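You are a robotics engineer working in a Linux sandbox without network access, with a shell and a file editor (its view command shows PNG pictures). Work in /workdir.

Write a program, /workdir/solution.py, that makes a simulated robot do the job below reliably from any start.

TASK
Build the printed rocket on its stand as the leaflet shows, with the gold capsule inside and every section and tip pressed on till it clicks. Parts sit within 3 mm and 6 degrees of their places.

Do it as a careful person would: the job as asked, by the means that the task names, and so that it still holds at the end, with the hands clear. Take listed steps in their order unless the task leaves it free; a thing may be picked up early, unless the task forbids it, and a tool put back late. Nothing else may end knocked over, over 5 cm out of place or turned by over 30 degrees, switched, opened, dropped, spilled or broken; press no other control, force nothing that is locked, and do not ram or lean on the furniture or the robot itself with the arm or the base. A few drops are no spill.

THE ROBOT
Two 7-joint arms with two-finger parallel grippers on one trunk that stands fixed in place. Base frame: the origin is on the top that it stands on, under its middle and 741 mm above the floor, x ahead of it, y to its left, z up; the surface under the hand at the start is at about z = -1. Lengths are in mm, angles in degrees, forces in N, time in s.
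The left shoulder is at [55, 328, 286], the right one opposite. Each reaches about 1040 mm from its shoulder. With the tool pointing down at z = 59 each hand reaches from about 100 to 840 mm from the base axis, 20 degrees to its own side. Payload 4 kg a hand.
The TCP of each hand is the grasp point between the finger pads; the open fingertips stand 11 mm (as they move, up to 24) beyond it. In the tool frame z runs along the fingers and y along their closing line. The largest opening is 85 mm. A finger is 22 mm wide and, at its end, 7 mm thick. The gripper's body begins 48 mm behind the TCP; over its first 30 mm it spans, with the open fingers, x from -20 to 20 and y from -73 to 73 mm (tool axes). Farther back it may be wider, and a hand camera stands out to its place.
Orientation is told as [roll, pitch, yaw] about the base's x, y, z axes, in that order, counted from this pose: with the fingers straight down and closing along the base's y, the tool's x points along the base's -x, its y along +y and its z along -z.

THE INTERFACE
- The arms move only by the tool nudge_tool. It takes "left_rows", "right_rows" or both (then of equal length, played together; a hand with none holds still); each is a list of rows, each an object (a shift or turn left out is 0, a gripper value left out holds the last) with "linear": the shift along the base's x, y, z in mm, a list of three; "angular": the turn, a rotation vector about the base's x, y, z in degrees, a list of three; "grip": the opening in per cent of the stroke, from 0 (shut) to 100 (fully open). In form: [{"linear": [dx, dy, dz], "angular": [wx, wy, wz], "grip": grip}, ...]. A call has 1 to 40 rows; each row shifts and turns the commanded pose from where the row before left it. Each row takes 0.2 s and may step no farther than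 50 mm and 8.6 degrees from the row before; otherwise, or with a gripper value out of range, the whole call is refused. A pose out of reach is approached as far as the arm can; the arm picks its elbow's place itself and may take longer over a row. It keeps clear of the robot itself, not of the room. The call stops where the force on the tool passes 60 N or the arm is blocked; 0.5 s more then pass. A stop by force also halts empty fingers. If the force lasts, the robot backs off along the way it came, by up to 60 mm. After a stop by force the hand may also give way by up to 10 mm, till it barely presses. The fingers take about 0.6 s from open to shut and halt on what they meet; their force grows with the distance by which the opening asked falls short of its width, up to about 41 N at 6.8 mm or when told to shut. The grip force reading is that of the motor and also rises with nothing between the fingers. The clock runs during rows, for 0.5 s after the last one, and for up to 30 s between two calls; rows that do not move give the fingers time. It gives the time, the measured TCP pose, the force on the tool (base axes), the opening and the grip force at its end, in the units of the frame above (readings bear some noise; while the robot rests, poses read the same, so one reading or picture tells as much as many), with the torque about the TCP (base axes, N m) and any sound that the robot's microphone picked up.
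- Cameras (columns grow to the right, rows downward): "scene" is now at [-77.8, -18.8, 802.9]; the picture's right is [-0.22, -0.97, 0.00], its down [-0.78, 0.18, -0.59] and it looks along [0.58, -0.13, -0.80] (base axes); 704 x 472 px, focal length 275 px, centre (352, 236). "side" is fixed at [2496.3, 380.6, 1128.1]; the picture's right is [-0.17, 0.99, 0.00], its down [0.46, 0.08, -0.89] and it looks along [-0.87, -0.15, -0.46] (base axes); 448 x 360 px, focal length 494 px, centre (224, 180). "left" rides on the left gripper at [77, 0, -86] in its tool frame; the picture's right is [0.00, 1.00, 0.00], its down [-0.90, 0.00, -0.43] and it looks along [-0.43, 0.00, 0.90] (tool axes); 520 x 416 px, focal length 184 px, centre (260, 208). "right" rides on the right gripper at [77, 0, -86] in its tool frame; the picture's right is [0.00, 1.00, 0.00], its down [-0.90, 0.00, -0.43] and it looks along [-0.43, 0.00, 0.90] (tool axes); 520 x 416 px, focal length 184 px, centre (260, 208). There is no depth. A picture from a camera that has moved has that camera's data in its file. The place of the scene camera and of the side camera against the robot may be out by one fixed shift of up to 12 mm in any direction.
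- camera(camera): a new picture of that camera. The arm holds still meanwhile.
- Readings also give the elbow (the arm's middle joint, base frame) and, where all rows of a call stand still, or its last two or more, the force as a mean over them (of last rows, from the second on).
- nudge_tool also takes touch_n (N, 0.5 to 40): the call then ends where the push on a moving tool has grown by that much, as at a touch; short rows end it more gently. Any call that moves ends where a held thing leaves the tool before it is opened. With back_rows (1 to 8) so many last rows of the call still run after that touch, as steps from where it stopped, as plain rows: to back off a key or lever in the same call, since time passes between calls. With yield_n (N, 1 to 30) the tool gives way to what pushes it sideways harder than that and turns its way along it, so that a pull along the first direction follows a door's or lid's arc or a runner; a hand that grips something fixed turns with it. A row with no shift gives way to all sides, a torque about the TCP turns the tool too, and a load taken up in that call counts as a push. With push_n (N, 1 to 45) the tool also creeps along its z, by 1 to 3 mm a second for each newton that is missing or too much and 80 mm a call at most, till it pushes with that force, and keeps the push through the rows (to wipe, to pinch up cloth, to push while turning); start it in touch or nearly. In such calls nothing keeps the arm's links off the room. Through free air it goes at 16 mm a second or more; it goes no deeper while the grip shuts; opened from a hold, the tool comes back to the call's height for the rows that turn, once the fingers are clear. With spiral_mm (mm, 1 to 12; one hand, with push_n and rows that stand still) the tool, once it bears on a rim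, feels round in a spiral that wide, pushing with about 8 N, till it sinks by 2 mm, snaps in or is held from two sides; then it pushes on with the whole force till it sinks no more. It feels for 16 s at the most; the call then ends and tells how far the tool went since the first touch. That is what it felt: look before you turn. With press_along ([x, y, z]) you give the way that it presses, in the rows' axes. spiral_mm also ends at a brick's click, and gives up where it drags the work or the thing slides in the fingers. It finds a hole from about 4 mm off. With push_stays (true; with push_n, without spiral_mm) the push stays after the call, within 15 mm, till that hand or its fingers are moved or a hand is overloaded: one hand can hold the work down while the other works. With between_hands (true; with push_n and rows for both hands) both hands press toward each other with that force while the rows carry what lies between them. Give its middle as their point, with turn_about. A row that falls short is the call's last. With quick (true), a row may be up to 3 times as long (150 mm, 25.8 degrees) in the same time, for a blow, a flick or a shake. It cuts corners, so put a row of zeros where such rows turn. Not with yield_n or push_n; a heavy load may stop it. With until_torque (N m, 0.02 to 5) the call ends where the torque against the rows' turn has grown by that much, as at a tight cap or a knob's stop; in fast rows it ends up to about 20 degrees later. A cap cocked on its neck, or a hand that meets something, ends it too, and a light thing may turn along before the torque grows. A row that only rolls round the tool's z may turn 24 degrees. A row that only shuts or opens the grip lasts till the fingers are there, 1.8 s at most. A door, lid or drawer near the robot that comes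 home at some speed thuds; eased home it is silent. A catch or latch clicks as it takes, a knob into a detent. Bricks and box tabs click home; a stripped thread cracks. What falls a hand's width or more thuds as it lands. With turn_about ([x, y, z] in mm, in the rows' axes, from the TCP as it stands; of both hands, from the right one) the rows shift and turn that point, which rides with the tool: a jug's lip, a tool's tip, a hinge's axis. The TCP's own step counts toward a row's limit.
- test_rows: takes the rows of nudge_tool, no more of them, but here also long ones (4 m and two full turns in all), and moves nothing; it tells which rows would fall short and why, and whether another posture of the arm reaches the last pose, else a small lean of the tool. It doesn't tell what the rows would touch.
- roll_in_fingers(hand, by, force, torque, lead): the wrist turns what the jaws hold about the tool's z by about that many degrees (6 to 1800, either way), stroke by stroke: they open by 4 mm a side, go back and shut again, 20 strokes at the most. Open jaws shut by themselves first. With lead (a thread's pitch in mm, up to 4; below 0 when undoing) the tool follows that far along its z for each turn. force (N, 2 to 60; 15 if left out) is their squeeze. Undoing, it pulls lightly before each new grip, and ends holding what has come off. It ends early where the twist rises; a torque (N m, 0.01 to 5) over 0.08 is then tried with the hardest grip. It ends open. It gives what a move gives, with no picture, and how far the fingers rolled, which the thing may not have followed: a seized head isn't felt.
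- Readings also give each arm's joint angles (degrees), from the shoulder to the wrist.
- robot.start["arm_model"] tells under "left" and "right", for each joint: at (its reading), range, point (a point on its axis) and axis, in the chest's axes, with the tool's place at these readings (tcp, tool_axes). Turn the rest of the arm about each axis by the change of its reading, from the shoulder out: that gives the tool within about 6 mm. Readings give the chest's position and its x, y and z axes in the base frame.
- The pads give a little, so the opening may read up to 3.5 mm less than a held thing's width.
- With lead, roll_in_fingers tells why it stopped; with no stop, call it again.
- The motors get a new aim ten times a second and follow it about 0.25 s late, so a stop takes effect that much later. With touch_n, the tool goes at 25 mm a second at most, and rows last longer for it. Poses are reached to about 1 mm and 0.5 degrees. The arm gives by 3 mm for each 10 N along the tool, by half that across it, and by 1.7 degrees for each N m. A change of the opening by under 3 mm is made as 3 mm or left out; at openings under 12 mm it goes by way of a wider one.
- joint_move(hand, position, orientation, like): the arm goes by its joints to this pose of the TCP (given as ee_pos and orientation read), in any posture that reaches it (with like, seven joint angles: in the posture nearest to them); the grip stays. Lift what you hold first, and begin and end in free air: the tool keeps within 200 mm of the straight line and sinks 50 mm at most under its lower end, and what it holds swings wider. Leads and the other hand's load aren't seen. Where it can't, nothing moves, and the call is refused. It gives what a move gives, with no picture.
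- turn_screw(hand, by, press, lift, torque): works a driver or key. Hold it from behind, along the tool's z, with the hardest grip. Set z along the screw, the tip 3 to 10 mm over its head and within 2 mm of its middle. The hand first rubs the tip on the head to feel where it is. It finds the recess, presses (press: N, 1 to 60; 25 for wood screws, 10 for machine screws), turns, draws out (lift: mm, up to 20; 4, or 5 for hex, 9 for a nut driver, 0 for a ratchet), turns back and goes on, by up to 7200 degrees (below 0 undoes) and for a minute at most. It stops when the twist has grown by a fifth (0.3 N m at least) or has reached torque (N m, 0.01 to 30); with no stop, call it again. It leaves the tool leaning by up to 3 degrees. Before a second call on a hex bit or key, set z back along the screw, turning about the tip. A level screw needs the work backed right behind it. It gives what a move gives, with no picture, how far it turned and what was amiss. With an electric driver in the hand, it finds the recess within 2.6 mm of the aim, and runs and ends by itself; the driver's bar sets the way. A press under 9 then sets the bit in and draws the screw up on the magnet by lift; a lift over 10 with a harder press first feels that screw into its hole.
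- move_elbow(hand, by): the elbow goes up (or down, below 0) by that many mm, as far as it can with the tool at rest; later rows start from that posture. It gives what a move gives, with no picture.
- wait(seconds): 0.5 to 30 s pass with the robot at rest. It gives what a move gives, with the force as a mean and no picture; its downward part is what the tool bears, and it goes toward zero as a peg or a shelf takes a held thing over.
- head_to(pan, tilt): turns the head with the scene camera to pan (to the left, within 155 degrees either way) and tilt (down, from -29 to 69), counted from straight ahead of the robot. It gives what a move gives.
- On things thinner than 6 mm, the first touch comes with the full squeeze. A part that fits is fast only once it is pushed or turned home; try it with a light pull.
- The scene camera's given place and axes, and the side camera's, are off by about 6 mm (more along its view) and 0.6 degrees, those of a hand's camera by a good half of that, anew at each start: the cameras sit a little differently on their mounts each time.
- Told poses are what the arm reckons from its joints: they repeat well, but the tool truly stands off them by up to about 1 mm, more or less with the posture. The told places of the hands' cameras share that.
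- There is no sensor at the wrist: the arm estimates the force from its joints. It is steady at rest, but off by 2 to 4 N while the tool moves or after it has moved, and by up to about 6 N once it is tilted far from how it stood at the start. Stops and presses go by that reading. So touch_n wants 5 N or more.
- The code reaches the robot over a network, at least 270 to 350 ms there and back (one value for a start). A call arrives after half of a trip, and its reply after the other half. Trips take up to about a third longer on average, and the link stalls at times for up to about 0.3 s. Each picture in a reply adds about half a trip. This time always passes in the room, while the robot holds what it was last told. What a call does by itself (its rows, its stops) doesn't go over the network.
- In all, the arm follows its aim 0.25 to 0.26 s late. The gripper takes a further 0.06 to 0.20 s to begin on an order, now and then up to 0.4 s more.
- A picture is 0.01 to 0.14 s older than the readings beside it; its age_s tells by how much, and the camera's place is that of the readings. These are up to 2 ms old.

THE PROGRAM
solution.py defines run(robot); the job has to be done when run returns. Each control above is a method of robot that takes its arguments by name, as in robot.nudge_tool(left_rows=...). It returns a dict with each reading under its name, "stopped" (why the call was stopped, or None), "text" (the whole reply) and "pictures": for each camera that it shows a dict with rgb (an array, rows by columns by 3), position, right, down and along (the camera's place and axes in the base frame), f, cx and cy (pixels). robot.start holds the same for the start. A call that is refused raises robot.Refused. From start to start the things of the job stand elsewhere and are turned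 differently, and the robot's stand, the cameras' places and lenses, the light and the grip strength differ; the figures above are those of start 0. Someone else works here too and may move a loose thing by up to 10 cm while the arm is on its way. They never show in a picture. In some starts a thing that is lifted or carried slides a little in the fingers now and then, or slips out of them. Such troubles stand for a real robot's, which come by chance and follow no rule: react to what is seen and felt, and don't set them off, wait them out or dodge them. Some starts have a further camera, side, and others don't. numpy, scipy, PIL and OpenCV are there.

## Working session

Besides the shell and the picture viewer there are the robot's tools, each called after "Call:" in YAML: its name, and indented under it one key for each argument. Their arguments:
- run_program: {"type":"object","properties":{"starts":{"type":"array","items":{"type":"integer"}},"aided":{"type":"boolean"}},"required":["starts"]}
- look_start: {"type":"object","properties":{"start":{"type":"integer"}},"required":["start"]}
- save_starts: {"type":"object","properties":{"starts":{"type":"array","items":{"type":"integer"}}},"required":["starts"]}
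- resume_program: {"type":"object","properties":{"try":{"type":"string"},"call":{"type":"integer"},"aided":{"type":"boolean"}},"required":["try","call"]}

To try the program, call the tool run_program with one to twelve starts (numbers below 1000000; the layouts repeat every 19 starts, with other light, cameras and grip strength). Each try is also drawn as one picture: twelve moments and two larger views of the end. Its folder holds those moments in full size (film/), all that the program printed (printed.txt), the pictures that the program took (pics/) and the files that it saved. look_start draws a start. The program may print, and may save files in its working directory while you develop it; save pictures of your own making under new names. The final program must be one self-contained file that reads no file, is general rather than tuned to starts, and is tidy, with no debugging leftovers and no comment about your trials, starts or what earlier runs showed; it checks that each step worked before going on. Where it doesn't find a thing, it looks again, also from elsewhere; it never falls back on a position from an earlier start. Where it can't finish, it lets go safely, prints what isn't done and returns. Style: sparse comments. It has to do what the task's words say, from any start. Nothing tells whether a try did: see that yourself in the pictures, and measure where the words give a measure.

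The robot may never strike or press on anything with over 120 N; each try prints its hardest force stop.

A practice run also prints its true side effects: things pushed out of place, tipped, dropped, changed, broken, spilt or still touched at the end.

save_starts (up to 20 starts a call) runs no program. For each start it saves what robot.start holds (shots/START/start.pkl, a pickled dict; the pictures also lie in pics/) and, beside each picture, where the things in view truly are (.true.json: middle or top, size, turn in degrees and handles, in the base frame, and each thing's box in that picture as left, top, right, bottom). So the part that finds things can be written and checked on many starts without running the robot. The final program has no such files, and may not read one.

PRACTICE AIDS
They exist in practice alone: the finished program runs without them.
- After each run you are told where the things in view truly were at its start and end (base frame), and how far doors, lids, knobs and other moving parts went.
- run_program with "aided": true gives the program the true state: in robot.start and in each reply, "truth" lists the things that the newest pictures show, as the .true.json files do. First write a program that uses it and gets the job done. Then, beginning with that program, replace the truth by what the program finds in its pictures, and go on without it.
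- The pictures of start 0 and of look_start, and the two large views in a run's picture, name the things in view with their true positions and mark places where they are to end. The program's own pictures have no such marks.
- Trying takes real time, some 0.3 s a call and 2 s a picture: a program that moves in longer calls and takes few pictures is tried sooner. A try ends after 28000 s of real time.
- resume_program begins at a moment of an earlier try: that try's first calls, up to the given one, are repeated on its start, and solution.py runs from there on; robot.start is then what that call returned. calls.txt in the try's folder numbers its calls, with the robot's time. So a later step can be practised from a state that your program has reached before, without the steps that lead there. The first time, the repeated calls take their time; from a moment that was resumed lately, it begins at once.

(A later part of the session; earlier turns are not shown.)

```bash
cd /workdir/dev && cat src/h_scene.py src/i_plan.py
```

```text
# ---------------------------------------------------------------- what stands where

def has_heading(body):
    return body.kind in ("stand", "tail", "fin") or abs(body.axis[2]) < 0.99


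class Scene(Sight):
    """The loose parts, the rocket so far and the scenery, as found in the hand cameras' pictures."""

    def __init__(self, mounts, shoulders):
        super().__init__(mounts)
        self.floor, self.loose, self.held, self.built, self.leaflet, self.racks = -4.0, [], [], [], [], []
        blocks = [np.vstack([disc(0, 0, 72, z) for z in (-10, 130)]), np.vstack([disc(0, 0, 30, 130), disc(-70, 0, 40, 900)])]
        for x, y, z in shoulders:
            blocks += [box((x - 60, x + 60), (y - 60, y + 60), (-10, 12)), np.vstack([disc(x, y, 50, h) for h in (0, z - 90)])]
        self.trunk = Body(Shape(blocks=blocks), np.eye(4))

    def bodies(self):
        return [*self.loose, *self.built, *self.leaflet, *self.racks, self.trunk]

    def points(self, body, points):
        return apply(body.T, points * self.size_of(body))

    def middle(self, body):
        return self.points(body, body.shape.middle)

    def solids(self, bodies):
        return [self.points(body, skin) for body in bodies for skin in skins(body.shape)]

    def resting(self, kind, R, middle, lift=0.0):
        """The part with the axes R, lying on the table with its middle over the given point."""
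        shape = SHAPES[kind]
        p = middle - R @ shape.middle * self.scale
        p[2] = self.floor + (lift - (shape.corners @ R[2]).min() * (kind != "stand")) * self.scale
        return Body(kind, pose(p, R))

    def covered(self, view, bodies):
        hand = Body(gripper(view.opening), np.eye(4), view.hand)
        return cv2.dilate(self.mask(view, [hand, *view.held, *bodies]), np.ones((3, 3))) > 0

    def lookup(self, view, image, uv):
        at = np.clip(uv + 1.5, 0, view.size + 1).astype(int)
        return image[at[..., 1], at[..., 0]]

    def find_leaflet(self, views):
        paper = {v: np.pad(np.where(v.colours["white"], 1, -1 * v.colours["wood"]) * ~self.covered(v, []), 1) for v in views}
        places = lattice(range(100, 901, 25), range(-500, 501, 25), range(0, 360, 10))
        for gap in (20, 6):
            across, up = np.linspace(-190, 190, 7), (25, 70, 120)
            inner = [a * Y + b * SLOPE for a in across for b in (gap + 6, 70, 150, 270)]
            outer = [a * Y - (gap - 3) * X for a in across]
            for points, half in ((inner, 207 - gap), (outer, 213 + gap)):
                points += [a * Y + b * SLOPE for a in (half, -half) for b in up]
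            signs = np.repeat([1 / len(inner), -1 / len(outer)], [len(inner), len(outer)])
            points = np.array(inner + outer) @ np.swapaxes(rot(Z, places[:, 2]), 1, 2)
            points = np.float32(points + places[:, None] * (1, 1, 0) + self.floor * Z)
            score = sum(self.lookup(v, paper[v], self.project(v, points)) @ signs for v in views)
            x, y, yaw = places[score.argmax()]
            places = (x, y, yaw) + lattice(range(-30, 31, 3), range(-30, 31, 3), np.arange(-9, 9.1, 1.5))
        self.leaflet = [Body(LEAFLET, pose((x, y, self.floor), rot(Z, yaw)))] if score.max() > 0.25 * len(views) else []

    def wall_side(self):
        """The way to the wall that the leaflet backs on, and where that side of the table begins."""
        if not self.leaflet:
            return np.zeros(3), -np.inf
        way = np.round(unit(self.leaflet[0].T[:3, 0] ** 3))
        return way, min(self.leaflet[0].p @ way - 60, 430 if way[0] else 150)

    def evidence(self, view, kind, known):
        """Plus one where the part's colour shows unexplained, minus one where the part cannot be."""
        colour = COLOURS[kind]
        kin = next((k for k in ({"red", "orange", "gold", "yellow"}, {"white", "dark", None}) if colour in k), {colour})
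        alike = [b for b in known if b in self.leaflet or COLOURS.get(b.kind) in kin]
        shows = view.colours[colour]
        return np.pad(np.int8(shows & ~self.covered(view, alike)) - (~shows & ~self.covered(view, known)), 1)

    def cover(self, view, body, evidence, shifts=np.zeros((1, 3))):
        """The areas (mm²) of the body's outline that speak for it and against it, at each of the shifts."""
        middle = self.middle(body)
        q = apply(inv(self.camera(view)), middle)
        if q[2] < 0.3 * norm(q) + 20:
            return np.zeros((2, len(shifts)))
        half, centre = int(1.3 * view.f * body.shape.radius * norm(q) / q[2] ** 2) + 2, view.pixels(q)
        origin = np.floor(centre) - half
        pixels = np.argwhere(self.mask(view, [body], 1, origin, np.full(2, 2 * half)))[:, ::-1] + origin
        stride = len(pixels) // 110 + 1
        votes = self.lookup(view, evidence, pixels[::stride] + (self.project(view, middle + shifts) - centre)[:, None])
        return np.array([(votes > 0).sum(1), (votes < 0).sum(1)]) * stride * q[2] ** 3 / norm(q) / view.f ** 2

    def rays(self, view, kind, evidence):
        """Lines of sight to the blobs that have about the part's size."""
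        shape, C = SHAPES[kind], self.camera(view)
        blobs = np.uint8(evidence[1:-1, 1:-1] > 0)
        if COLOURS[kind] in ("white", "dark"):
            blobs = cv2.morphologyEx(blobs, cv2.MORPH_OPEN, np.ones((4, 4)))
        _, _, stats, centres = cv2.connectedComponentsWithStats(blobs)
        for count, centre in zip(stats[1:, 4], centres[1:]):
            way = unit([*(centre - view.centre) / view.f, 1])
            ray = C[:3, :3] @ way
            reach = (self.floor + shape.middle[2] - C[2, 3]) / min(ray[2], -0.01)
            share = count * (reach / view.f) ** 2 * way[2] ** 3 / shape.radius ** 2
            spot = C[:3, 3] + reach * ray
            if ray[2] < -0.4 and 0.08 < share < 8 and -100 < spot[0] < 1150 and abs(spot[1]) < 700:
                yield reach / min(share, 0.7) ** 0.3, spot, ray

    def settle(self, body, evidence, known, reaches=(3, 2, 1.5), free=False):
        """A copy of a body fitted to the views, with its quality from 0 to 1; unless free, it keeps its height and tilt."""
        body, views = body.moved(body.T), self.best_views(self.middle(body), evidence)
        slack = [4, 4, 6, 12, 12, 12] if free else [4, 4, 0.2, 0, 0, 12 * has_heading(body)]
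        self.fit([(v, body) for v in views[:3]], {body: slack}, known + ([] if free else self.rack(body)), reaches)
        good, bad = sum((self.cover(v, body, evidence[v])[:, 0] for v in views), np.zeros(2))
        body.gain, body.quality = good - 0.5 * bad, body.score * min(1, 1.3 * good / (good + bad + 40), body.seen / 25)
        return body

    def polish(self, body, evidence, known, free=False):
        """Fits again from nearby poses, for as long as that gives a better match."""
        steps = np.diag([3, 2.5, 4, 12, 12, 12] if free else [3, 2.5, 0, 0, 0, 5 * has_heading(body)])
        for _ in range(4):
            pivot = pose(self.middle(body), rot(Z, heading(body.T[:3, 0])))
            nearby = [pivot @ pose(s[:3], from_rotvec(s[3:])) @ inv(pivot) @ body.T for s in (*steps, *-steps) if s.any()]
            best = max((self.settle(body.moved(T), evidence, known, free=free) for T in nearby), key=lambda b: b.quality)
            if best.quality < body.quality + 0.015:
                break
            body = best
        return body

    def best_views(self, spot, evidence):
        seeing = [v for v in evidence if self.lookup(v, evidence[v], self.project(v, spot + disc(0, 0, 6))).any()]
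        return sorted(seeing, key=lambda v: norm(self.camera(v)[:3, 3] - spot))[:4]

    def guesses(self, kind, spot, ray, evidence):
        """Ways for the part to rest on that line of sight whose outlines cover its colour well."""
        views, bodies = self.best_views(spot, evidence), []
        steps = np.linspace(-1, 1, 19 if kind == "fin" else 11) * min(22, 0.6 * SHAPES[kind].radius)
        shifts = lattice(steps, steps, [0])
        for i, (R, lift) in enumerate([(np.eye(3), RACK_HEIGHT)] * (kind == "fin") + [(R, 0) for R in RESTS[kind]]):
            found, kept = {}, []
            for yaw in range(0, 360, 15) if kind == "fin" or abs(R[2, 2]) < 0.9 else [0]:
                body = self.resting(kind, rot(Z, yaw) @ R, spot, lift)
                body.T = shifted(body.T, (self.middle(body)[2] - spot[2]) * ray / ray[2] * (1, 1, 0))
                good, bad = sum((self.cover(v, body, evidence[v], shifts) for v in views), np.zeros((2, 1)))
                best = np.argmax(good - 0.8 * bad)
                body.T, body.gain, body.usual = shifted(body.T, shifts[best]), good[best] - 0.5 * bad[best], i == 0
                found[yaw] = body
            for yaw in sorted(found, key=lambda y: -found[y].gain):
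                if len(kept) < (5 if i == 0 else 2) and all(abs(wrap(yaw - y)) > 20 for y in kept):
                    kept.append(yaw)
            bodies += [found[yaw] for yaw in kept]
        most = max(b.gain for b in bodies)
        return [b for b in bodies if b.gain > max(0, 0.6 * most)]

    def explain(self, kind, spot, ray, evidence, known):
        """The likeliest of the guesses after fitting their edges."""
        bodies = []
        for guess in self.guesses(kind, spot, ray, evidence):
            for spin in range(0, {"tail": 90, "stand": 180}.get(kind, 1), 15):
                if spin == 0 or bodies[-1].score > 0.3:
                    bodies.append(self.settle(guess.moved(guess.T @ turned(Z, spin)), evidence, known))
                    bodies[-1].quality -= 0.05 * (not guess.usual)
        most = max([b.gain for b in bodies] + [50])
        return max(bodies, key=lambda b: b.quality + 0.3 * b.gain / most, default=None)

    def rack(self, body):
        """The piece of the rack that a raised fin stands in."""
        raised = body.kind == "fin" and body.axis[2] > 0.98 and 2 < body.p[2] - self.floor < 8
        return [Body(RACK, body.T)] if raised else []

    def sightings(self, kind, evidence):
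        spots = []
        for _, spot, ray in sorted((r for v in evidence for r in self.rays(v, kind, evidence[v])), key=lambda r: r[0]):
            if all(norm(spot - s) > 12 for s in spots):
                spots.append(spot)
                yield spot, ray

    def find(self, kind, views, least=0.42, near=None):
        """A part of this kind other than the known ones, or None."""
        known, best = self.bodies(), None
        evidence = {v: self.evidence(v, kind, known) for v in views}
        for spot, ray in self.sightings(kind, evidence):
            if near is not None and norm((spot - near)[:2]) > 120:
                continue
            body = self.explain(kind, spot, ray, evidence, known)
            if body and kind == "fin":
                body = self.polish(body, evidence, known)
            if body and body.quality > least:
                best, least = body, body.quality
            if least > 0.58:
                break
        return best

    def examine(self, kind, spot, views, hints):
        """A part near spot that may lie on something or lean on it, from close views of several sides, or None."""
        known, plain = self.bodies(), self.find(kind, views, 0.35, spot)
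        if len(views) < 2:
            return plain
        evidence = {v: self.evidence(v, kind, known) for v in views}
        places = lattice(range(-90, 91, 4), range(-90, 91, 4), range(2, 220, 4)) + (*spot[:2], self.floor)
        votes = sum(np.sqrt(self.lookup(v, cv2.GaussianBlur(np.float32(e > 0), (0, 0), 0.3 * SHAPES[kind].radius),
                                        self.project(v, places))) for v, e in evidence.items())
        guesses, shifts = [], lattice(*[(-6, -3, 0, 3, 6)] * 3)
        if not plain or plain.quality < 0.62:
            for R in Rotation.random(500 if kind == "fin" else 100, 0).as_matrix():
                body = Body(kind, pose(places[votes.argmax()] - R @ SHAPES[kind].middle * self.scale, R))
                good, bad = sum(self.cover(v, body, evidence[v], shifts) for v in views)
                body.T, body.gain = shifted(body.T, shifts[np.argmax(good - bad)]), max(good - bad)
                guesses.append(body)
        guesses = sorted(guesses, key=lambda b: -b.gain)[:16] + [Body(kind, T) for T in hints] + [plain] * bool(plain)
        askew = max((self.settle(b, evidence, known, (7, 4, 3, 2, 1.5), True) for b in guesses), key=lambda b: b.quality)
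        askew = self.polish(askew, evidence, known, True)
        sunk = self.points(askew, askew.shape.corners)[:, 2].min() < self.floor - 2
        return plain if sunk or askew.quality < max(0.42, plain.quality + 0.07 if plain else 0) else askew

    def missing(self):
        return [k for k in COLOURS for _ in range(COUNTS[k] - sum(b.kind == k for b in self.loose + self.held + self.built))]

    def find_missing(self, views, least=0.42):
        for kind in self.missing():
            body = self.find(kind, views, least)
            if body:
                self.loose.append(body)
                self.racks += self.rack(body)

    def forget_moved(self, view):
        for body in list(self.loose):
            known = [b for b in self.bodies() if b is not body]
            evidence = self.evidence(view, body.kind, known)
            good, bad = self.cover(view, body, evidence)[:, 0]
            if bad > max(2.5 * good, 0.3 * body.shape.radius ** 2) and self.settle(body, {view: evidence}, known).score < 0.45:
                self.loose.remove(body)

    def refresh(self, view):
        self.forget_moved(view)
        self.find_missing([view], 0.55)

    def confirm(self, body, view, thorough):
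        """Fits a loose part anew from close by; tells whether it lies about as was thought."""
        self.loose.remove(body)
        known, middle = self.bodies(), self.middle(body)
        evidence = {view: self.evidence(view, body.kind, known)}
        fits = [self.settle(body, evidence, known, reaches) for reaches in ((3, 2, 1.5, 1.5), (7, 4, 2, 1.5, 1.5))]
        same = found = self.polish(max(fits, key=lambda b: b.quality), evidence, known)
        if same.quality < (0.7 if thorough else 0.5):
            found = self.find(body.kind, [view], max(0.42, same.quality + 0.06)) or same
        if found.quality < 0.35:
            return False
        turn = norm(to_rotvec(found.T[:3, :3] @ body.T[:3, :3].T))
        body.T, body.quality = found.T, found.quality
        self.loose.append(body)
        self.racks += self.rack(body)
        return found is same and norm(self.middle(body) - middle) < 6 and turn < 12

    def find_stand(self, views):
        """Finds the stand, and from it the table's height, the parts' scale and the camera's mount."""
        evidence = {v: self.evidence(v, "stand", self.bodies()) for v in views}
        guesses = [b for spot, ray in self.sightings("stand", evidence) for b in self.guesses("stand", spot, ray, evidence)]
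        stand = max(guesses, key=lambda b: b.gain, default=None)
        for _ in range(2):
            if stand:
                self.fit([(v, stand) for v in views], {stand: [6, 6, 4, 0, 0, 5]}, self.bodies(), (6, 4, 3, 2, 1.5),
                         camera=MOUNT_SPREAD, scale=0.06)
                self.floor = stand.p[2]
                stand = self.find("stand", views, 0.35)
        self.built = [stand] if stand else []


# ---------------------------------------------------------------- planning grasps

Hold = collections.namedtuple("Hold", "axes width contact cost")
Transfer = collections.namedtuple("Transfer", "cost hand grasp width opening source target over_source over_target")


def holds(kind, scale, seating):
    """Ways to hold a part: the tool's axes in the part's frame, the width and the points that the pads may bear on."""
    shape, top = SHAPES[kind], FLANKS[kind][0]
    if kind == "fin":
        face = lattice(range(12, 46, 4), [0], range(1, 43, 2))
        face = face[face[:, 2] < 60 - 0.9 * face[:, 0]]
        sides = [(rot(Z, a), 4, face, 0) for a in (0, 180)]
        sides += [(rot(Z, a), 46.5, lattice([23.25], [0], range(1, 20)), 20) for a in (90, 270) if not seating]
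    else:
        line = lattice([0], [0], np.arange(0.5, top))
        sides = [(rot(Z, a), 2 * shape.high[0], line, 0) for a in ((22.5, 45, 67.5) if kind == "tail" else (0,))]
        if not seating and kind != "tip":
            sides += [(rot(X, a), shape.high[2], ring(3, shape.middle[2])[0], 25) for a in (90, -90)]
    for R, width, contact, cost in sides:
        for lean in [0] if abs(R[2, 2]) < 0.5 and kind != "tail" else np.arange(-180, 180, 5 if kind == "tip" else 7.5):
            yield Hold(R @ tool_axes(0, lean), width * scale, contact * scale, cost)


def place_pads(kind, hold, scale, opening, planes, seating):
    """Grasps that keep the pads above the planes (normal, height), with their costs; most contact first."""
    R, end = hold.axes, fingertip(hold.width)
    contact = hold.contact @ R
    origins = lattice(np.arange(-10, np.ptp(contact[:, 0]) + 10.1) + contact[:, 0].min(), [contact[:, 1].mean()],
                      np.arange(0, np.ptp(contact[:, 2]) + 10, 0.5) + contact[:, 2].min() - end)
    pads = np.vstack([gripper(round(w)).pieces[i] for w in (hold.width, opening) for i in (1, 3)])
    if kind == "fin" and hold.width < 10:
        planes = [*planes, (X, 11.5 * scale), (Z, 15 * scale)]
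    elif kind == "capsule" and seating:
        planes = [*planes, (Z, 10 * scale)]
    for normal, height in planes:
        origins = origins[origins @ R.T @ normal + (pads @ R.T @ normal).min() >= height]
    origins = origins[(SHAPES[kind].corners @ R[:, 2]).min() * scale - origins[:, 2] > -42]

    def depth(points):
        q = points - origins[:, None]
        return np.minimum(11 - abs(q[..., 0]), np.minimum(end - q[..., 2], q[..., 2] - end + 30))

    if seating and kind != "fin":
        free = lattice((-3, 0, 3), [0], FLANKS[kind][1] * scale - np.arange(0, 20, 2))
        origins = origins[depth(free @ rot(Z, heading(R[:, 1]) - 90).T @ R).max(1, initial=-1) <= 0]
    inside = np.clip(depth(contact), 0, 7) / 7
    cover = inside.sum(1) * (0.5 if kind == "fin" and hold.width < 10 else 1)
    centre = inside @ contact / np.maximum(inside.sum(1), 1e-6)[:, None] - origins
    cost = 60 / np.clip(cover, 0.01, 17) + 0.05 * abs(centre[:, 0]) + 0.02 * (end - centre[:, 2])
    left = cover > 1.5
    while left.any():
        best = np.where(left, cost, np.inf).argmin()
        yield pose(R @ origins[best], R), cost[best]
        left &= norm(origins - origins[best]) > 3.5


def slant(R, most=62):
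    """What it costs to work with the tool's axes R: leaning, and above all closing off the level."""
    lean, roll = np.degrees(np.arccos(np.clip(-R[2, 2], -1, 1))), np.degrees(np.arcsin(min(1, abs(R[2, 1]))))
    return 0.012 * lean ** 2 + 0.2 * lean + roll if lean < most and roll < 31 else np.inf


def copies(kind, T):
    """The poses in which the part looks the same."""
    return [T @ turned(Z, spin) for spin in range(0, 360, {"fin": 360, "tail": 90}.get(kind, 15))]


class Planner:
    """Chooses the hand, the grasp and the postures that take a part from where it is to where it goes."""

    def __init__(self, rig, space, scale, handicaps):
        self.rig, self.space, self.scale, self.handicaps, self.rated = rig, space, scale, handicaps, {}

    def load(self, kind, grasp):
        return apply(inv(grasp), SHAPES[kind].corners[::3 if kind != "fin" else 1] * self.scale)

    def fits(self, T, opening, leeway=0):
        """Whether the hand has room at T; with leeway it may come closer to things than a plan should take it."""
        fingers, rest = (apply(T, points) for points in hand_points(round(opening)))
        return (self.space.above(fingers, 1 - leeway) > 0.3 - leeway and self.space.above(rest, 2 - leeway) > 3 - 2 * leeway
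                and self.space.within(rest) > -10 * leeway)

    def rate(self, hand, T, opening, load, leeway):
        """The cost of coming straight down to the tool pose T, and the posture to start that from."""
        key = hand, round(opening), len(load), leeway, *np.round(T[:3] * (30, 30, 30, 1)).ravel()
        if key not in self.rated:
            self.rated[key] = np.inf, None
            if self.fits(T, opening, leeway):
                space = self.space
                fingers, rest = (apply(T, points) for points in hand_points(round(opening)))
                everything = np.vstack([fingers, rest, apply(T, load)])
                lift = max(5 - space.headroom(everything), 30 - space.above(everything, 3), 0)
                cost, q = self.rig.posture(hand, T, space, lift, leeway)
                tight = 8 * (space.above(fingers, 2) < 0) + 3 * (space.above(fingers, 3) < 0)
                sight = apply(T, np.linspace(self.rig.mounts[hand][:3, 3], load.mean(0) if len(load) else 24 * Z, 30))
                self.rated[key] = cost + tight + np.clip(12 - space.above(rest, 3), 0, 12) + 25 * (space.above(sight, 0) < -15), q
        return self.rated[key]

    def best(self, hand, options, opening, load=np.zeros((0, 3)), limit=np.inf, leeway=0):
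        """The cheapest of the options (cost, tool pose): its whole cost, its pose and the posture over it."""
        found = limit, None, None
        for extra, T in sorted(options, key=lambda option: option[0]):
            if extra < found[0]:
                cost, q = self.rate(hand, T, opening, load, leeway)
                found = min(found, (extra + cost, T, q), key=lambda f: f[0])
        return found

    def transfer(self, body, targets, seating, enough=0.0, leeway=0):
        """The best transfer, or the first that costs less than enough; leeway lets the fingers into tight places."""
        kind, ways = body.kind, []
        sources, targets = copies(kind, body.T), [copy for T in targets for copy in copies(kind, T)]
        for hold in holds(kind, self.scale, seating):
            places = [(slant(R), T) for T in targets for R in [T[:3, :3] @ hold.axes] if R[2, 2] < -0.47 and abs(R[2, 1]) < 0.1]
            picks = collections.defaultdict(list)
            for T in sources if places else ():
                if slant(T[:3, :3] @ hold.axes) < np.inf:
                    picks[tuple(np.round(T[2, :3], 1))].append((slant(T[:3, :3] @ hold.axes), T))
            ways += [(hold.cost + group[0][0] + places[0][0], hold, group, places) for group in picks.values()]
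        best = None
        for least, hold, picks, places in sorted(ways, key=lambda way: way[0]):
            if best and best.cost < max(least + 8, enough):
                break
            opening = min(85, max(20, hold.width + 12 - 6 * leeway + 20 * abs(picks[0][1][2, :3] @ hold.axes[:, 1])))
            planes = [(T[2, :3], (SHAPES[kind].corners @ T[2, :3]).min() * self.scale + (0.8 if kind == "fin" else 1.8))
                      for _, T in (picks[0], places[0])[:2 - seating]]
            grasps = itertools.islice(place_pads(kind, hold, self.scale, opening, planes, seating), 1 + 14 * leeway)
            for (grasp, cost), hand in itertools.product(grasps, self.handicaps):
                spent, load = cost + hold.cost + self.handicaps[hand], self.load(kind, grasp)
                limit = (best.cost if best else np.inf) - spent
                first, G, over_source = self.best(hand, [(c, T @ grasp) for c, T in picks], opening, load,
                                                  limit - places[0][0], leeway)
                if G is not None:
                    then, W, over_target = self.best(hand, [(c, T @ grasp) for c, T in places], hold.width + 10, load, limit - first)
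                    if W is not None:
                        best = Transfer(spent + first + then, hand, grasp, hold.width, opening, G, W, over_source, over_target)
        return best
```

```bash
cd /workdir/dev && sed -n 1,330p src/j_job.py
```

```text
# ---------------------------------------------------------------- the job

ORDER = ["tail", *["fin"] * 4, "collar", "booster", "booster", "tip", "tip", "tank", "band", "cabin", "capsule", "nose"]
Joint = collections.namedtuple("Joint", "base seats depth clicks tight", defaults=[False])
JOINTS = {
    "tail": Joint("stand", [pose((0, 0, 22))], 14, False),
    "fin": Joint("tail", [turned(Z, a) @ pose((13.5, 0, 6)) for a in (0, 90, 180, 270)], 44, False),
    "collar": Joint("tail", [pose((0, 0, 50))], 8, True),
    "booster": Joint("stand", [pose((k, k, 22)) for k in (PIN, -PIN)], 16, False),
    "tip": Joint("booster", [pose((0, 0, 62))], 7.5, True, True),
    "tank": Joint("collar", [pose((0, 0, 13))], 8, True),
    "band": Joint("tank", [pose((0, 0, 36))], 8, True),
    "cabin": Joint("band", [pose((0, 0, 13))], 8, True),
    "capsule": Joint("cabin", [pose((0, 0, 26))], 8, False),
    "nose": Joint("cabin", [pose((0, 0, 26))], 8, True),
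}
PROBES = np.array([(0, 0, 0), (0, 0, 0), (1, 0, 0), (-1, 0, 0), (0, 1, 0), (0, -1, 0), (2, 0, 0), (-2, 0, 0)])
SURVEY = [(480, -230), (200, -200), (220, 80), (520, 80), (800, 120), (820, -170)]


class Job:
    def __init__(self, robot):
        self.rig = Rig(robot)
        shoulders = [arm.shoulder for arm in self.rig.arms.values()]
        self.scene = Scene({**self.rig.mounts, "scene": np.eye(4)}, shoulders)
        starts = [p for h in HANDS for p in spine(self.rig.arms[h], self.rig.joints(h))]
        self.outline = np.vstack([*(disc(*p[:2], 60) for p in starts), disc(-100, 0, 60),
                                  *(disc(x, p[1], 90) for p in shoulders for x in (p[0], 280))])
        self.hand, self.calibrated, self.unclicked, self.located = "right", set(), [], False
        self.lost_at = self.grasped = self.table = None

    def space(self, without=None):
        scene = self.scene
        solids = scene.solids([b for b in scene.bodies() if b is not without])
        if not scene.built:
            solids.append(np.array(box((-300, 1300), (-800, 800), (LEAFLET.high[2] + 10,))))
        return Space(scene.floor, solids, self.outline, scene.wall_side())

    def planner(self, without=None):
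        handicaps = {h: 8 * (h != self.hand) + 8 * (h == "left") + 8 * (h not in self.calibrated) for h in HANDS}
        return Planner(self.rig, self.space(without), self.scene.scale, handicaps)

    def look(self):
        view = self.rig.look(self.hand)
        view.held = list(self.scene.held)
        return view

    def travel(self, q, space):
        loads = [self.scene.points(b, b.shape.corners[::3]) for b in self.scene.held]
        self.rig.travel(self.hand, q, space, loads)

    def use(self, hand):
        if hand != self.hand:
            self.travel(self.rig.parked[self.hand], self.space())
            self.hand = hand
        if hand not in self.calibrated:
            self.calibrate([])

    def choose_parking(self, hand, planner):
        side = self.rig.arms[hand].shoulder[1]
        places = lattice((160, 240, 280), np.array([0.9, 1, 1.3, 1.6]) * side, [325])
        options = [(0.1 * p[0] - 0.1 * abs(p[1]) - sum(0.3 * min(400, norm((p - b.p)[:2])) for b in self.scene.built),
                    pose(p, tool_axes(yaw))) for p in places for yaw in range(0, 360, 45)]
        q = planner.best(hand, options, 85)[2]
        self.rig.parked[hand] = self.rig.joints(hand) if q is None else q

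    # ------------------------------------------------------------ looking round

    def look_at(self, spot, distance, planner, wish=lambda R: 0):
        options, mount, space = [], self.scene.mounts[self.hand][:3, 3], planner.space
        for yaw, lean in lattice(range(0, 360, 30), (0, 20, 40, -20)):
            R = tool_axes(yaw, lean)
            T = pose(spot - R @ (mount + distance * unit((-0.15, 0, 1))), R)
            rise = max(0, 22 - space.headroom(apply(T, np.vstack(hand_points(85)))))
            hidden = space.above(np.linspace(spot, apply(T, mount) + rise * Z, 40)[4:], 0) < 0
            options.append((wish(R) + 0.3 * abs(lean) + 0.1 * rise + 40 * hidden, shifted(T, rise * Z)))
        q = planner.best(self.hand, options, 85)[2]
        if q is None:
            return []
        self.travel(q, space)
        return [self.look()]

    def look_round(self, spot):
        """Close views of a spot from different sides."""
        planner, views = self.planner(), []

        def sameness(R):
            turn = min([norm(to_rotvec(R @ v.tool[:3, :3].T)) for v in views] + [150])
            tilt = min([angle_between(R[:, 2], v.tool[:3, 2]) for v in views] + [45])
            return 0.3 * (150 - turn) + 1.2 * (45 - tilt)

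        self.rig.grip(self.hand, 85)
        for _ in range(3):
            views += self.look_at(spot, 200, planner, sameness) or self.look_at(spot, 330, planner, sameness)
        return views

    def get_clear(self):
        """Finds the leaflet in the first pictures, raises both hands over it and parks the left one."""
        rig, scene, pictures = self.rig, self.scene, self.rig.last["pictures"]
        overview = View("scene", pictures["scene"], rig.camera_pose(pictures["scene"]), 0)
        scene.find_leaflet([overview, *(rig.view(h, pictures[h]) for h in HANDS)])
        self.widen_outline([(570, 150), (570, -290)], 130)
        planner = self.planner()
        for hand in HANDS:
            rise = 4 - planner.space.headroom(apply(rig.tool(hand), hand_points(85)[0]))
            if rise > 0:
                rig.shift(hand, rise * Z)
            rig.duck(hand)
        self.choose_parking("left", planner)
        try:
            rig.travel("left", rig.parked["left"], planner.space)
        except Failed:
            rig.parked["left"] = rig.joints("left")

    def overview(self, distance):
        planner = self.planner()
        self.rig.grip(self.hand, 85)
        return [view for x, y in SURVEY for view in self.look_at(np.array([x, y, 0]), distance, planner)]

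    def survey(self):
        """Finds the leaflet, the stand and the parts."""
        rig, scene = self.rig, self.scene
        scene.mounts.update(rig.mounts)
        scene.scale, scene.floor, scene.built, scene.loose, scene.racks = 1.0, -4.0, [], [], []
        views = [self.look()] + self.overview(rig.random.uniform(400, 450))
        scene.find_leaflet(views)
        scene.find_stand(views)
        if not scene.built:
            raise Failed("the stand was not found")
        scene.find_leaflet(views)
        scene.find_missing(views)
        for body in scene.loose:
            body.sure = True
        self.widen_outline([b.p for b in scene.loose + scene.built], 160)
        self.table = ConvexHull([b.p[:2] for b in scene.loose + scene.built] + [a.shoulder[:2] for a in rig.arms.values()])
        self.calibrate(views)
        self.choose_parking("right", self.planner())

    def find_rocket(self):
        """Finds the stand anew, and takes along what has been built on it."""
        scene, built = self.scene, self.scene.built
        scene.built = []
        try:
            stand = scene.find("stand", self.overview(self.rig.random.uniform(380, 450)), 0.25, built[0].p)
        finally:
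            scene.built = built
        if stand:
            move = pose((stand.p - built[0].p) * (1, 1, 0) + built[0].p, stand.T[:3, :3])
            move = max((move @ turned(Z, a) @ inv(built[0].T) for a in (0, 180)), key=np.trace)
            for body in built:
                body.T = move @ body.T

    def widen_outline(self, places, radius):
        """Takes in the room around those places, short of the wall, and more of it on the side away from the wall."""
        points, way = np.vstack([disc(p[0], p[1], radius) for p in places]), self.scene.wall_side()[0]
        for leaflet in self.scene.leaflet:
            points -= np.maximum(0, (points - leaflet.p) @ way - 190)[:, None] * way
        shoulders = [disc(*arm.shoulder[:2], 90) for arm in self.rig.arms.values()]
        self.outline = np.vstack([self.outline, points, np.vstack([points, *shoulders]) - 250 * way * Y])
        self.outline = self.outline[ConvexHull(self.outline[:, :2]).vertices]

    def calibrate(self, views):
        """Finds the true mount of the hand's camera from close views of the stand."""
        scene, first = self.scene, not self.calibrated
        stand = scene.built[0] if first else scene.built[0].moved(scene.built[0].T)
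        others, near = [b for b in scene.bodies() if b.kind != "stand"], self.look_round(stand.p + 20 * Z)
        for reaches in ((12, 8, 6, 4, 3), (3, 2, 1.5, 1.5)):
            scene.fit([(v, stand) for v in views + near], {stand: [2, 2, 2, 0, 0, 2]}, others, reaches,
                      camera=MOUNT_SPREAD, scale=0.02 * first, drift=0.3)
        for view in near:
            scene.fit([(view, stand)], {}, others, [1.5])
            if stand.score < 0.35:
                scene.mounts[self.hand], self.located = self.rig.mounts[self.hand], False
                raise Failed(f"the {self.hand} camera does not show the stand as expected")
        if first:
            for body in scene.loose + scene.racks:
                body.T = shifted(body.T, (stand.p[2] - scene.floor) * Z)
            scene.floor = stand.p[2]
        self.calibrated.add(self.hand)

    def inspect(self, kind, spot, body=None):
        """Looks closely at how a part lies near spot, or whether a lost one lies there."""
        scene, views = self.scene, self.look_round(spot)
        scene.loose = [b for b in scene.loose if b is not body]
        for view in views:
            scene.forget_moved(view)
        hints = [shifted(self.seat_pose(*s), dz * Z) @ turned(Z, spin) for s in self.open_seats(kind)
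                 for dz in (0, 6) for spin in range(0, 90 if kind == "tail" else 1, 15)]
        body = scene.examine(kind, spot, views, hints)
        if body:
            body.sure = True
            scene.loose.append(body)
            self.widen_outline([body.p], 160)
        scene.find_missing(views, 0.55)
        return body is not None

    def search(self, kind):
        """Looks for a lost part, first where it was last known and then all over the table."""
        scene, lost_at, self.lost_at = self.scene, self.lost_at, None
        if lost_at is not None and self.inspect(kind, lost_at * (1, 1, 0) + 20 * Z):
            return
        for hand, distance in ((self.hand, 330), (HANDS[self.hand == "right"], 280)):
            self.use(hand)
            self.rig.grip(hand, 85)
            planner, here, views = self.planner(), self.rig.tool(hand)[:3, 3], []
            spots = lattice((150, 400, 650, 880), (-520, -290, -50, 200, 400), [0]) + self.rig.random.uniform(-40, 40, 3) * (1, 1, 0)
            for spot in sorted(spots[planner.space.within(spots[:, None]) > 50], key=lambda p: norm(p - here)):
                for view in self.look_at(spot, distance, planner):
                    views.append(view)
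                    scene.forget_moved(view)
                    scene.find_missing(views[-4:], 0.45)
                if kind not in scene.missing():
                    return self.widen_outline([b.p for b in scene.loose], 160)
            evidence = {v: scene.evidence(v, kind, scene.bodies()) for v in views}
            if any(self.inspect(kind, spot) for spot, _ in itertools.islice(scene.sightings(kind, evidence), 3)):
                return

    # ------------------------------------------------------------ picking and setting down

    def rise(self, space, least=0.0):
        """Straight up till the hand and its load are clear for travel."""
        rig, hand = self.rig, self.hand
        loads = [self.scene.points(b, b.shape.corners) for b in self.scene.held]
        height = 4 - space.headroom(apply(rig.aims[hand], np.vstack([*hand_points(round(rig.opening(hand))), *loads])))
        if max(height, least) > 1:
            rig.shift(hand, max(height, least) * Z, 22, ease=1)

    def pick(self, body, plan, space):
        """Takes up a loose part; gives False where it no longer lies as the plan had it."""
        rig, scene, hand = self.rig, self.scene, plan.hand
        self.use(hand)
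        rig.grip(hand, plan.opening)
        self.travel(plan.over_source, space)
        self.lost_at, body.sure, on_body = body.p, False, inv(body.T) @ plan.source
        view = self.look()
        there = scene.confirm(body, view, True)
        scene.refresh(view)
        if not there or body not in scene.loose or not self.planner(body).fits(body.T @ on_body, plan.opening - 2, 1):
            return False
        lowest = apply(plan.source, hand_points(round(plan.opening))[0])[:, 2].min()
        gap = scene.points(body, body.shape.corners)[:, 2].max() + 8 - lowest
        rig.line(hand, shifted(body.T @ on_body, gap * Z), 20)
        if not scene.confirm(body, self.look(), False):
            self.rise(space)
            return False
        grasp = body.T @ on_body
        if norm(grasp[:2, 3] - rig.tool(hand)[:2, 3]) > 1.5:
            rig.line(hand, shifted(grasp, gap * Z))
        if rig.lower(hand, grasp, 5, 8) > 2.5:
            raise Failed(f"the fingers met something beside the {body.kind}")
        rig.grip(hand, 0)
        if abs(rig.opening(hand) + 0.7 - plan.width) > 3:
            raise Failed(f"the fingers did not close on the {body.kind} as planned")
        scene.loose.remove(body)
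        self.grasped = shifted(inv(plan.grasp), (inv(rig.tool(hand)) @ grasp)[:3, 3] * (1, 0, 1))
        scene.held = [Body(body.kind, self.grasped, hand)]
        rig.holding = hand, rig.opening(hand)
        self.check_held(self.look())
        self.rise(space)
        return True

    def check_held(self, view):
        """Fits the held part; tells whether it has slid in the fingers."""
        scene, held = self.scene, self.scene.held[0]
        spin = 3 * abs(held.axis) * (held.kind == "tail")
        firm = held.moved(self.grasped)
        scene.fit([(view, firm)], {firm: [0.3, 0.3, 0.3, 0.3 + spin[0], 0.5, 0.3 + spin[2]]}, scene.built, (3, 2, 1.5))
        best, pivot = firm, pose((0, 0, fingertip(view.opening) - 8))
        points, normals, outline = scene.visible_edges(view, firm, [*scene.built, Body(gripper(view.opening), np.eye(4), view.hand)])
        for dx, dz, turn in [(0, 0, 0), *(lattice((-5, 0, 5), (0, 6, 12), (-12, 0, 12)) if firm.score < 0.5 else [])]:
            slid = held.moved(shifted(pivot @ turned(Y, turn) @ inv(pivot) @ firm.T, (dx, 0, dz)))
            scene.fit([(view, slid)], {slid: [4, 0.3, 4, 0.5 + spin[0], 8, 0.5 + spin[2]]}, scene.built, (12, 8, 4, 2, 1.5))
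            before, after = (view.pixels(apply(scene.to_camera(view, b), points[outline])) for b in (firm, slid))
            if slid.score > max(best.score, firm.score + 0.08, 0.5) and abs(np.sum((after - before) * normals[outline], 1)).max(initial=0) > 1.5:
                best = slid
        self.firm = firm.score
        held.T, held.score = best.T, best.score
        if best is not firm:
            self.grasped = best.T
        return best is not firm

    def carry(self, targets, planner):
        """Takes the held part over one of the targets; gives the part's pose there."""
        held = self.scene.held[0]
        for _ in range(4):
            grasp = inv(held.T)
            options = [(slant((T @ grasp)[:3, :3], 75), T @ grasp) for target in targets for T in copies(held.kind, target)]
            for leeway in (0, 1):
                _, tool, q = planner.best(self.hand, options, self.rig.opening(self.hand) + 9,
                                          planner.load(held.kind, grasp), leeway=leeway)
                if q is not None:
                    break
            else:
                raise Failed(f"the {held.kind} cannot be put there as it is held")
            self.travel(q, planner.space)
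            view = self.look()
            if not self.check_held(view):
                return tool @ inv(grasp), view
        raise Failed(f"the {held.kind} does not stay put in the fingers")

    def release(self, least=0.0):
        rig, scene = self.rig, self.scene
        rig.unload(self.hand)
        rig.holding, scene.held = None, []
        rig.grip(self.hand, max(14, rig.opening(self.hand) + 8))
        self.rise(self.space(), least)

    def free_spots(self, planner, count):
        """Open places on the table among the parts, within easy reach."""
        space, shoulder, edges = planner.space, self.rig.arms["right"].shoulder, self.table.equations
        spots = lattice(range(100, 700, 15), range(-450, 300, 15), [0])
        spots = spots[(spots[:, :2] @ edges[:, :2].T + edges[:, 2]).max(1) < -10]
        free = cv2.distanceTransform(np.uint8(space.maps[0] < space.floor + 1), cv2.DIST_L2, 3)
        room = free[tuple(np.int32(spots[:, :2] - space.CORNER).T)]
        cost, chosen = 0.1 * abs(norm(spots[:, :2] - shoulder[:2]) - 450) - np.minimum(room, 100), []
        for i in np.argsort(cost):
            if room[i] > 42 and len(chosen) < count and all(norm(spots[i] - c) > 80 for c in chosen):
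                chosen.append(spots[i])
        return chosen

    def lying_at(self, kind, R, spot, lift=0.0):
        yaws = range(0, 360, 30) if kind == "fin" or abs(R[2, 2]) < 0.99 else range(0, 90 if kind == "tail" else 1, 15)
        return [self.scene.resting(kind, rot(Z, yaw) @ R, spot, lift) for yaw in yaws]

    def set_down(self, targets, planner):
        rig, scene, held = self.rig, self.scene, self.scene.held[0]
        T, view = self.carry(targets, planner)
        scene.refresh(view)
```

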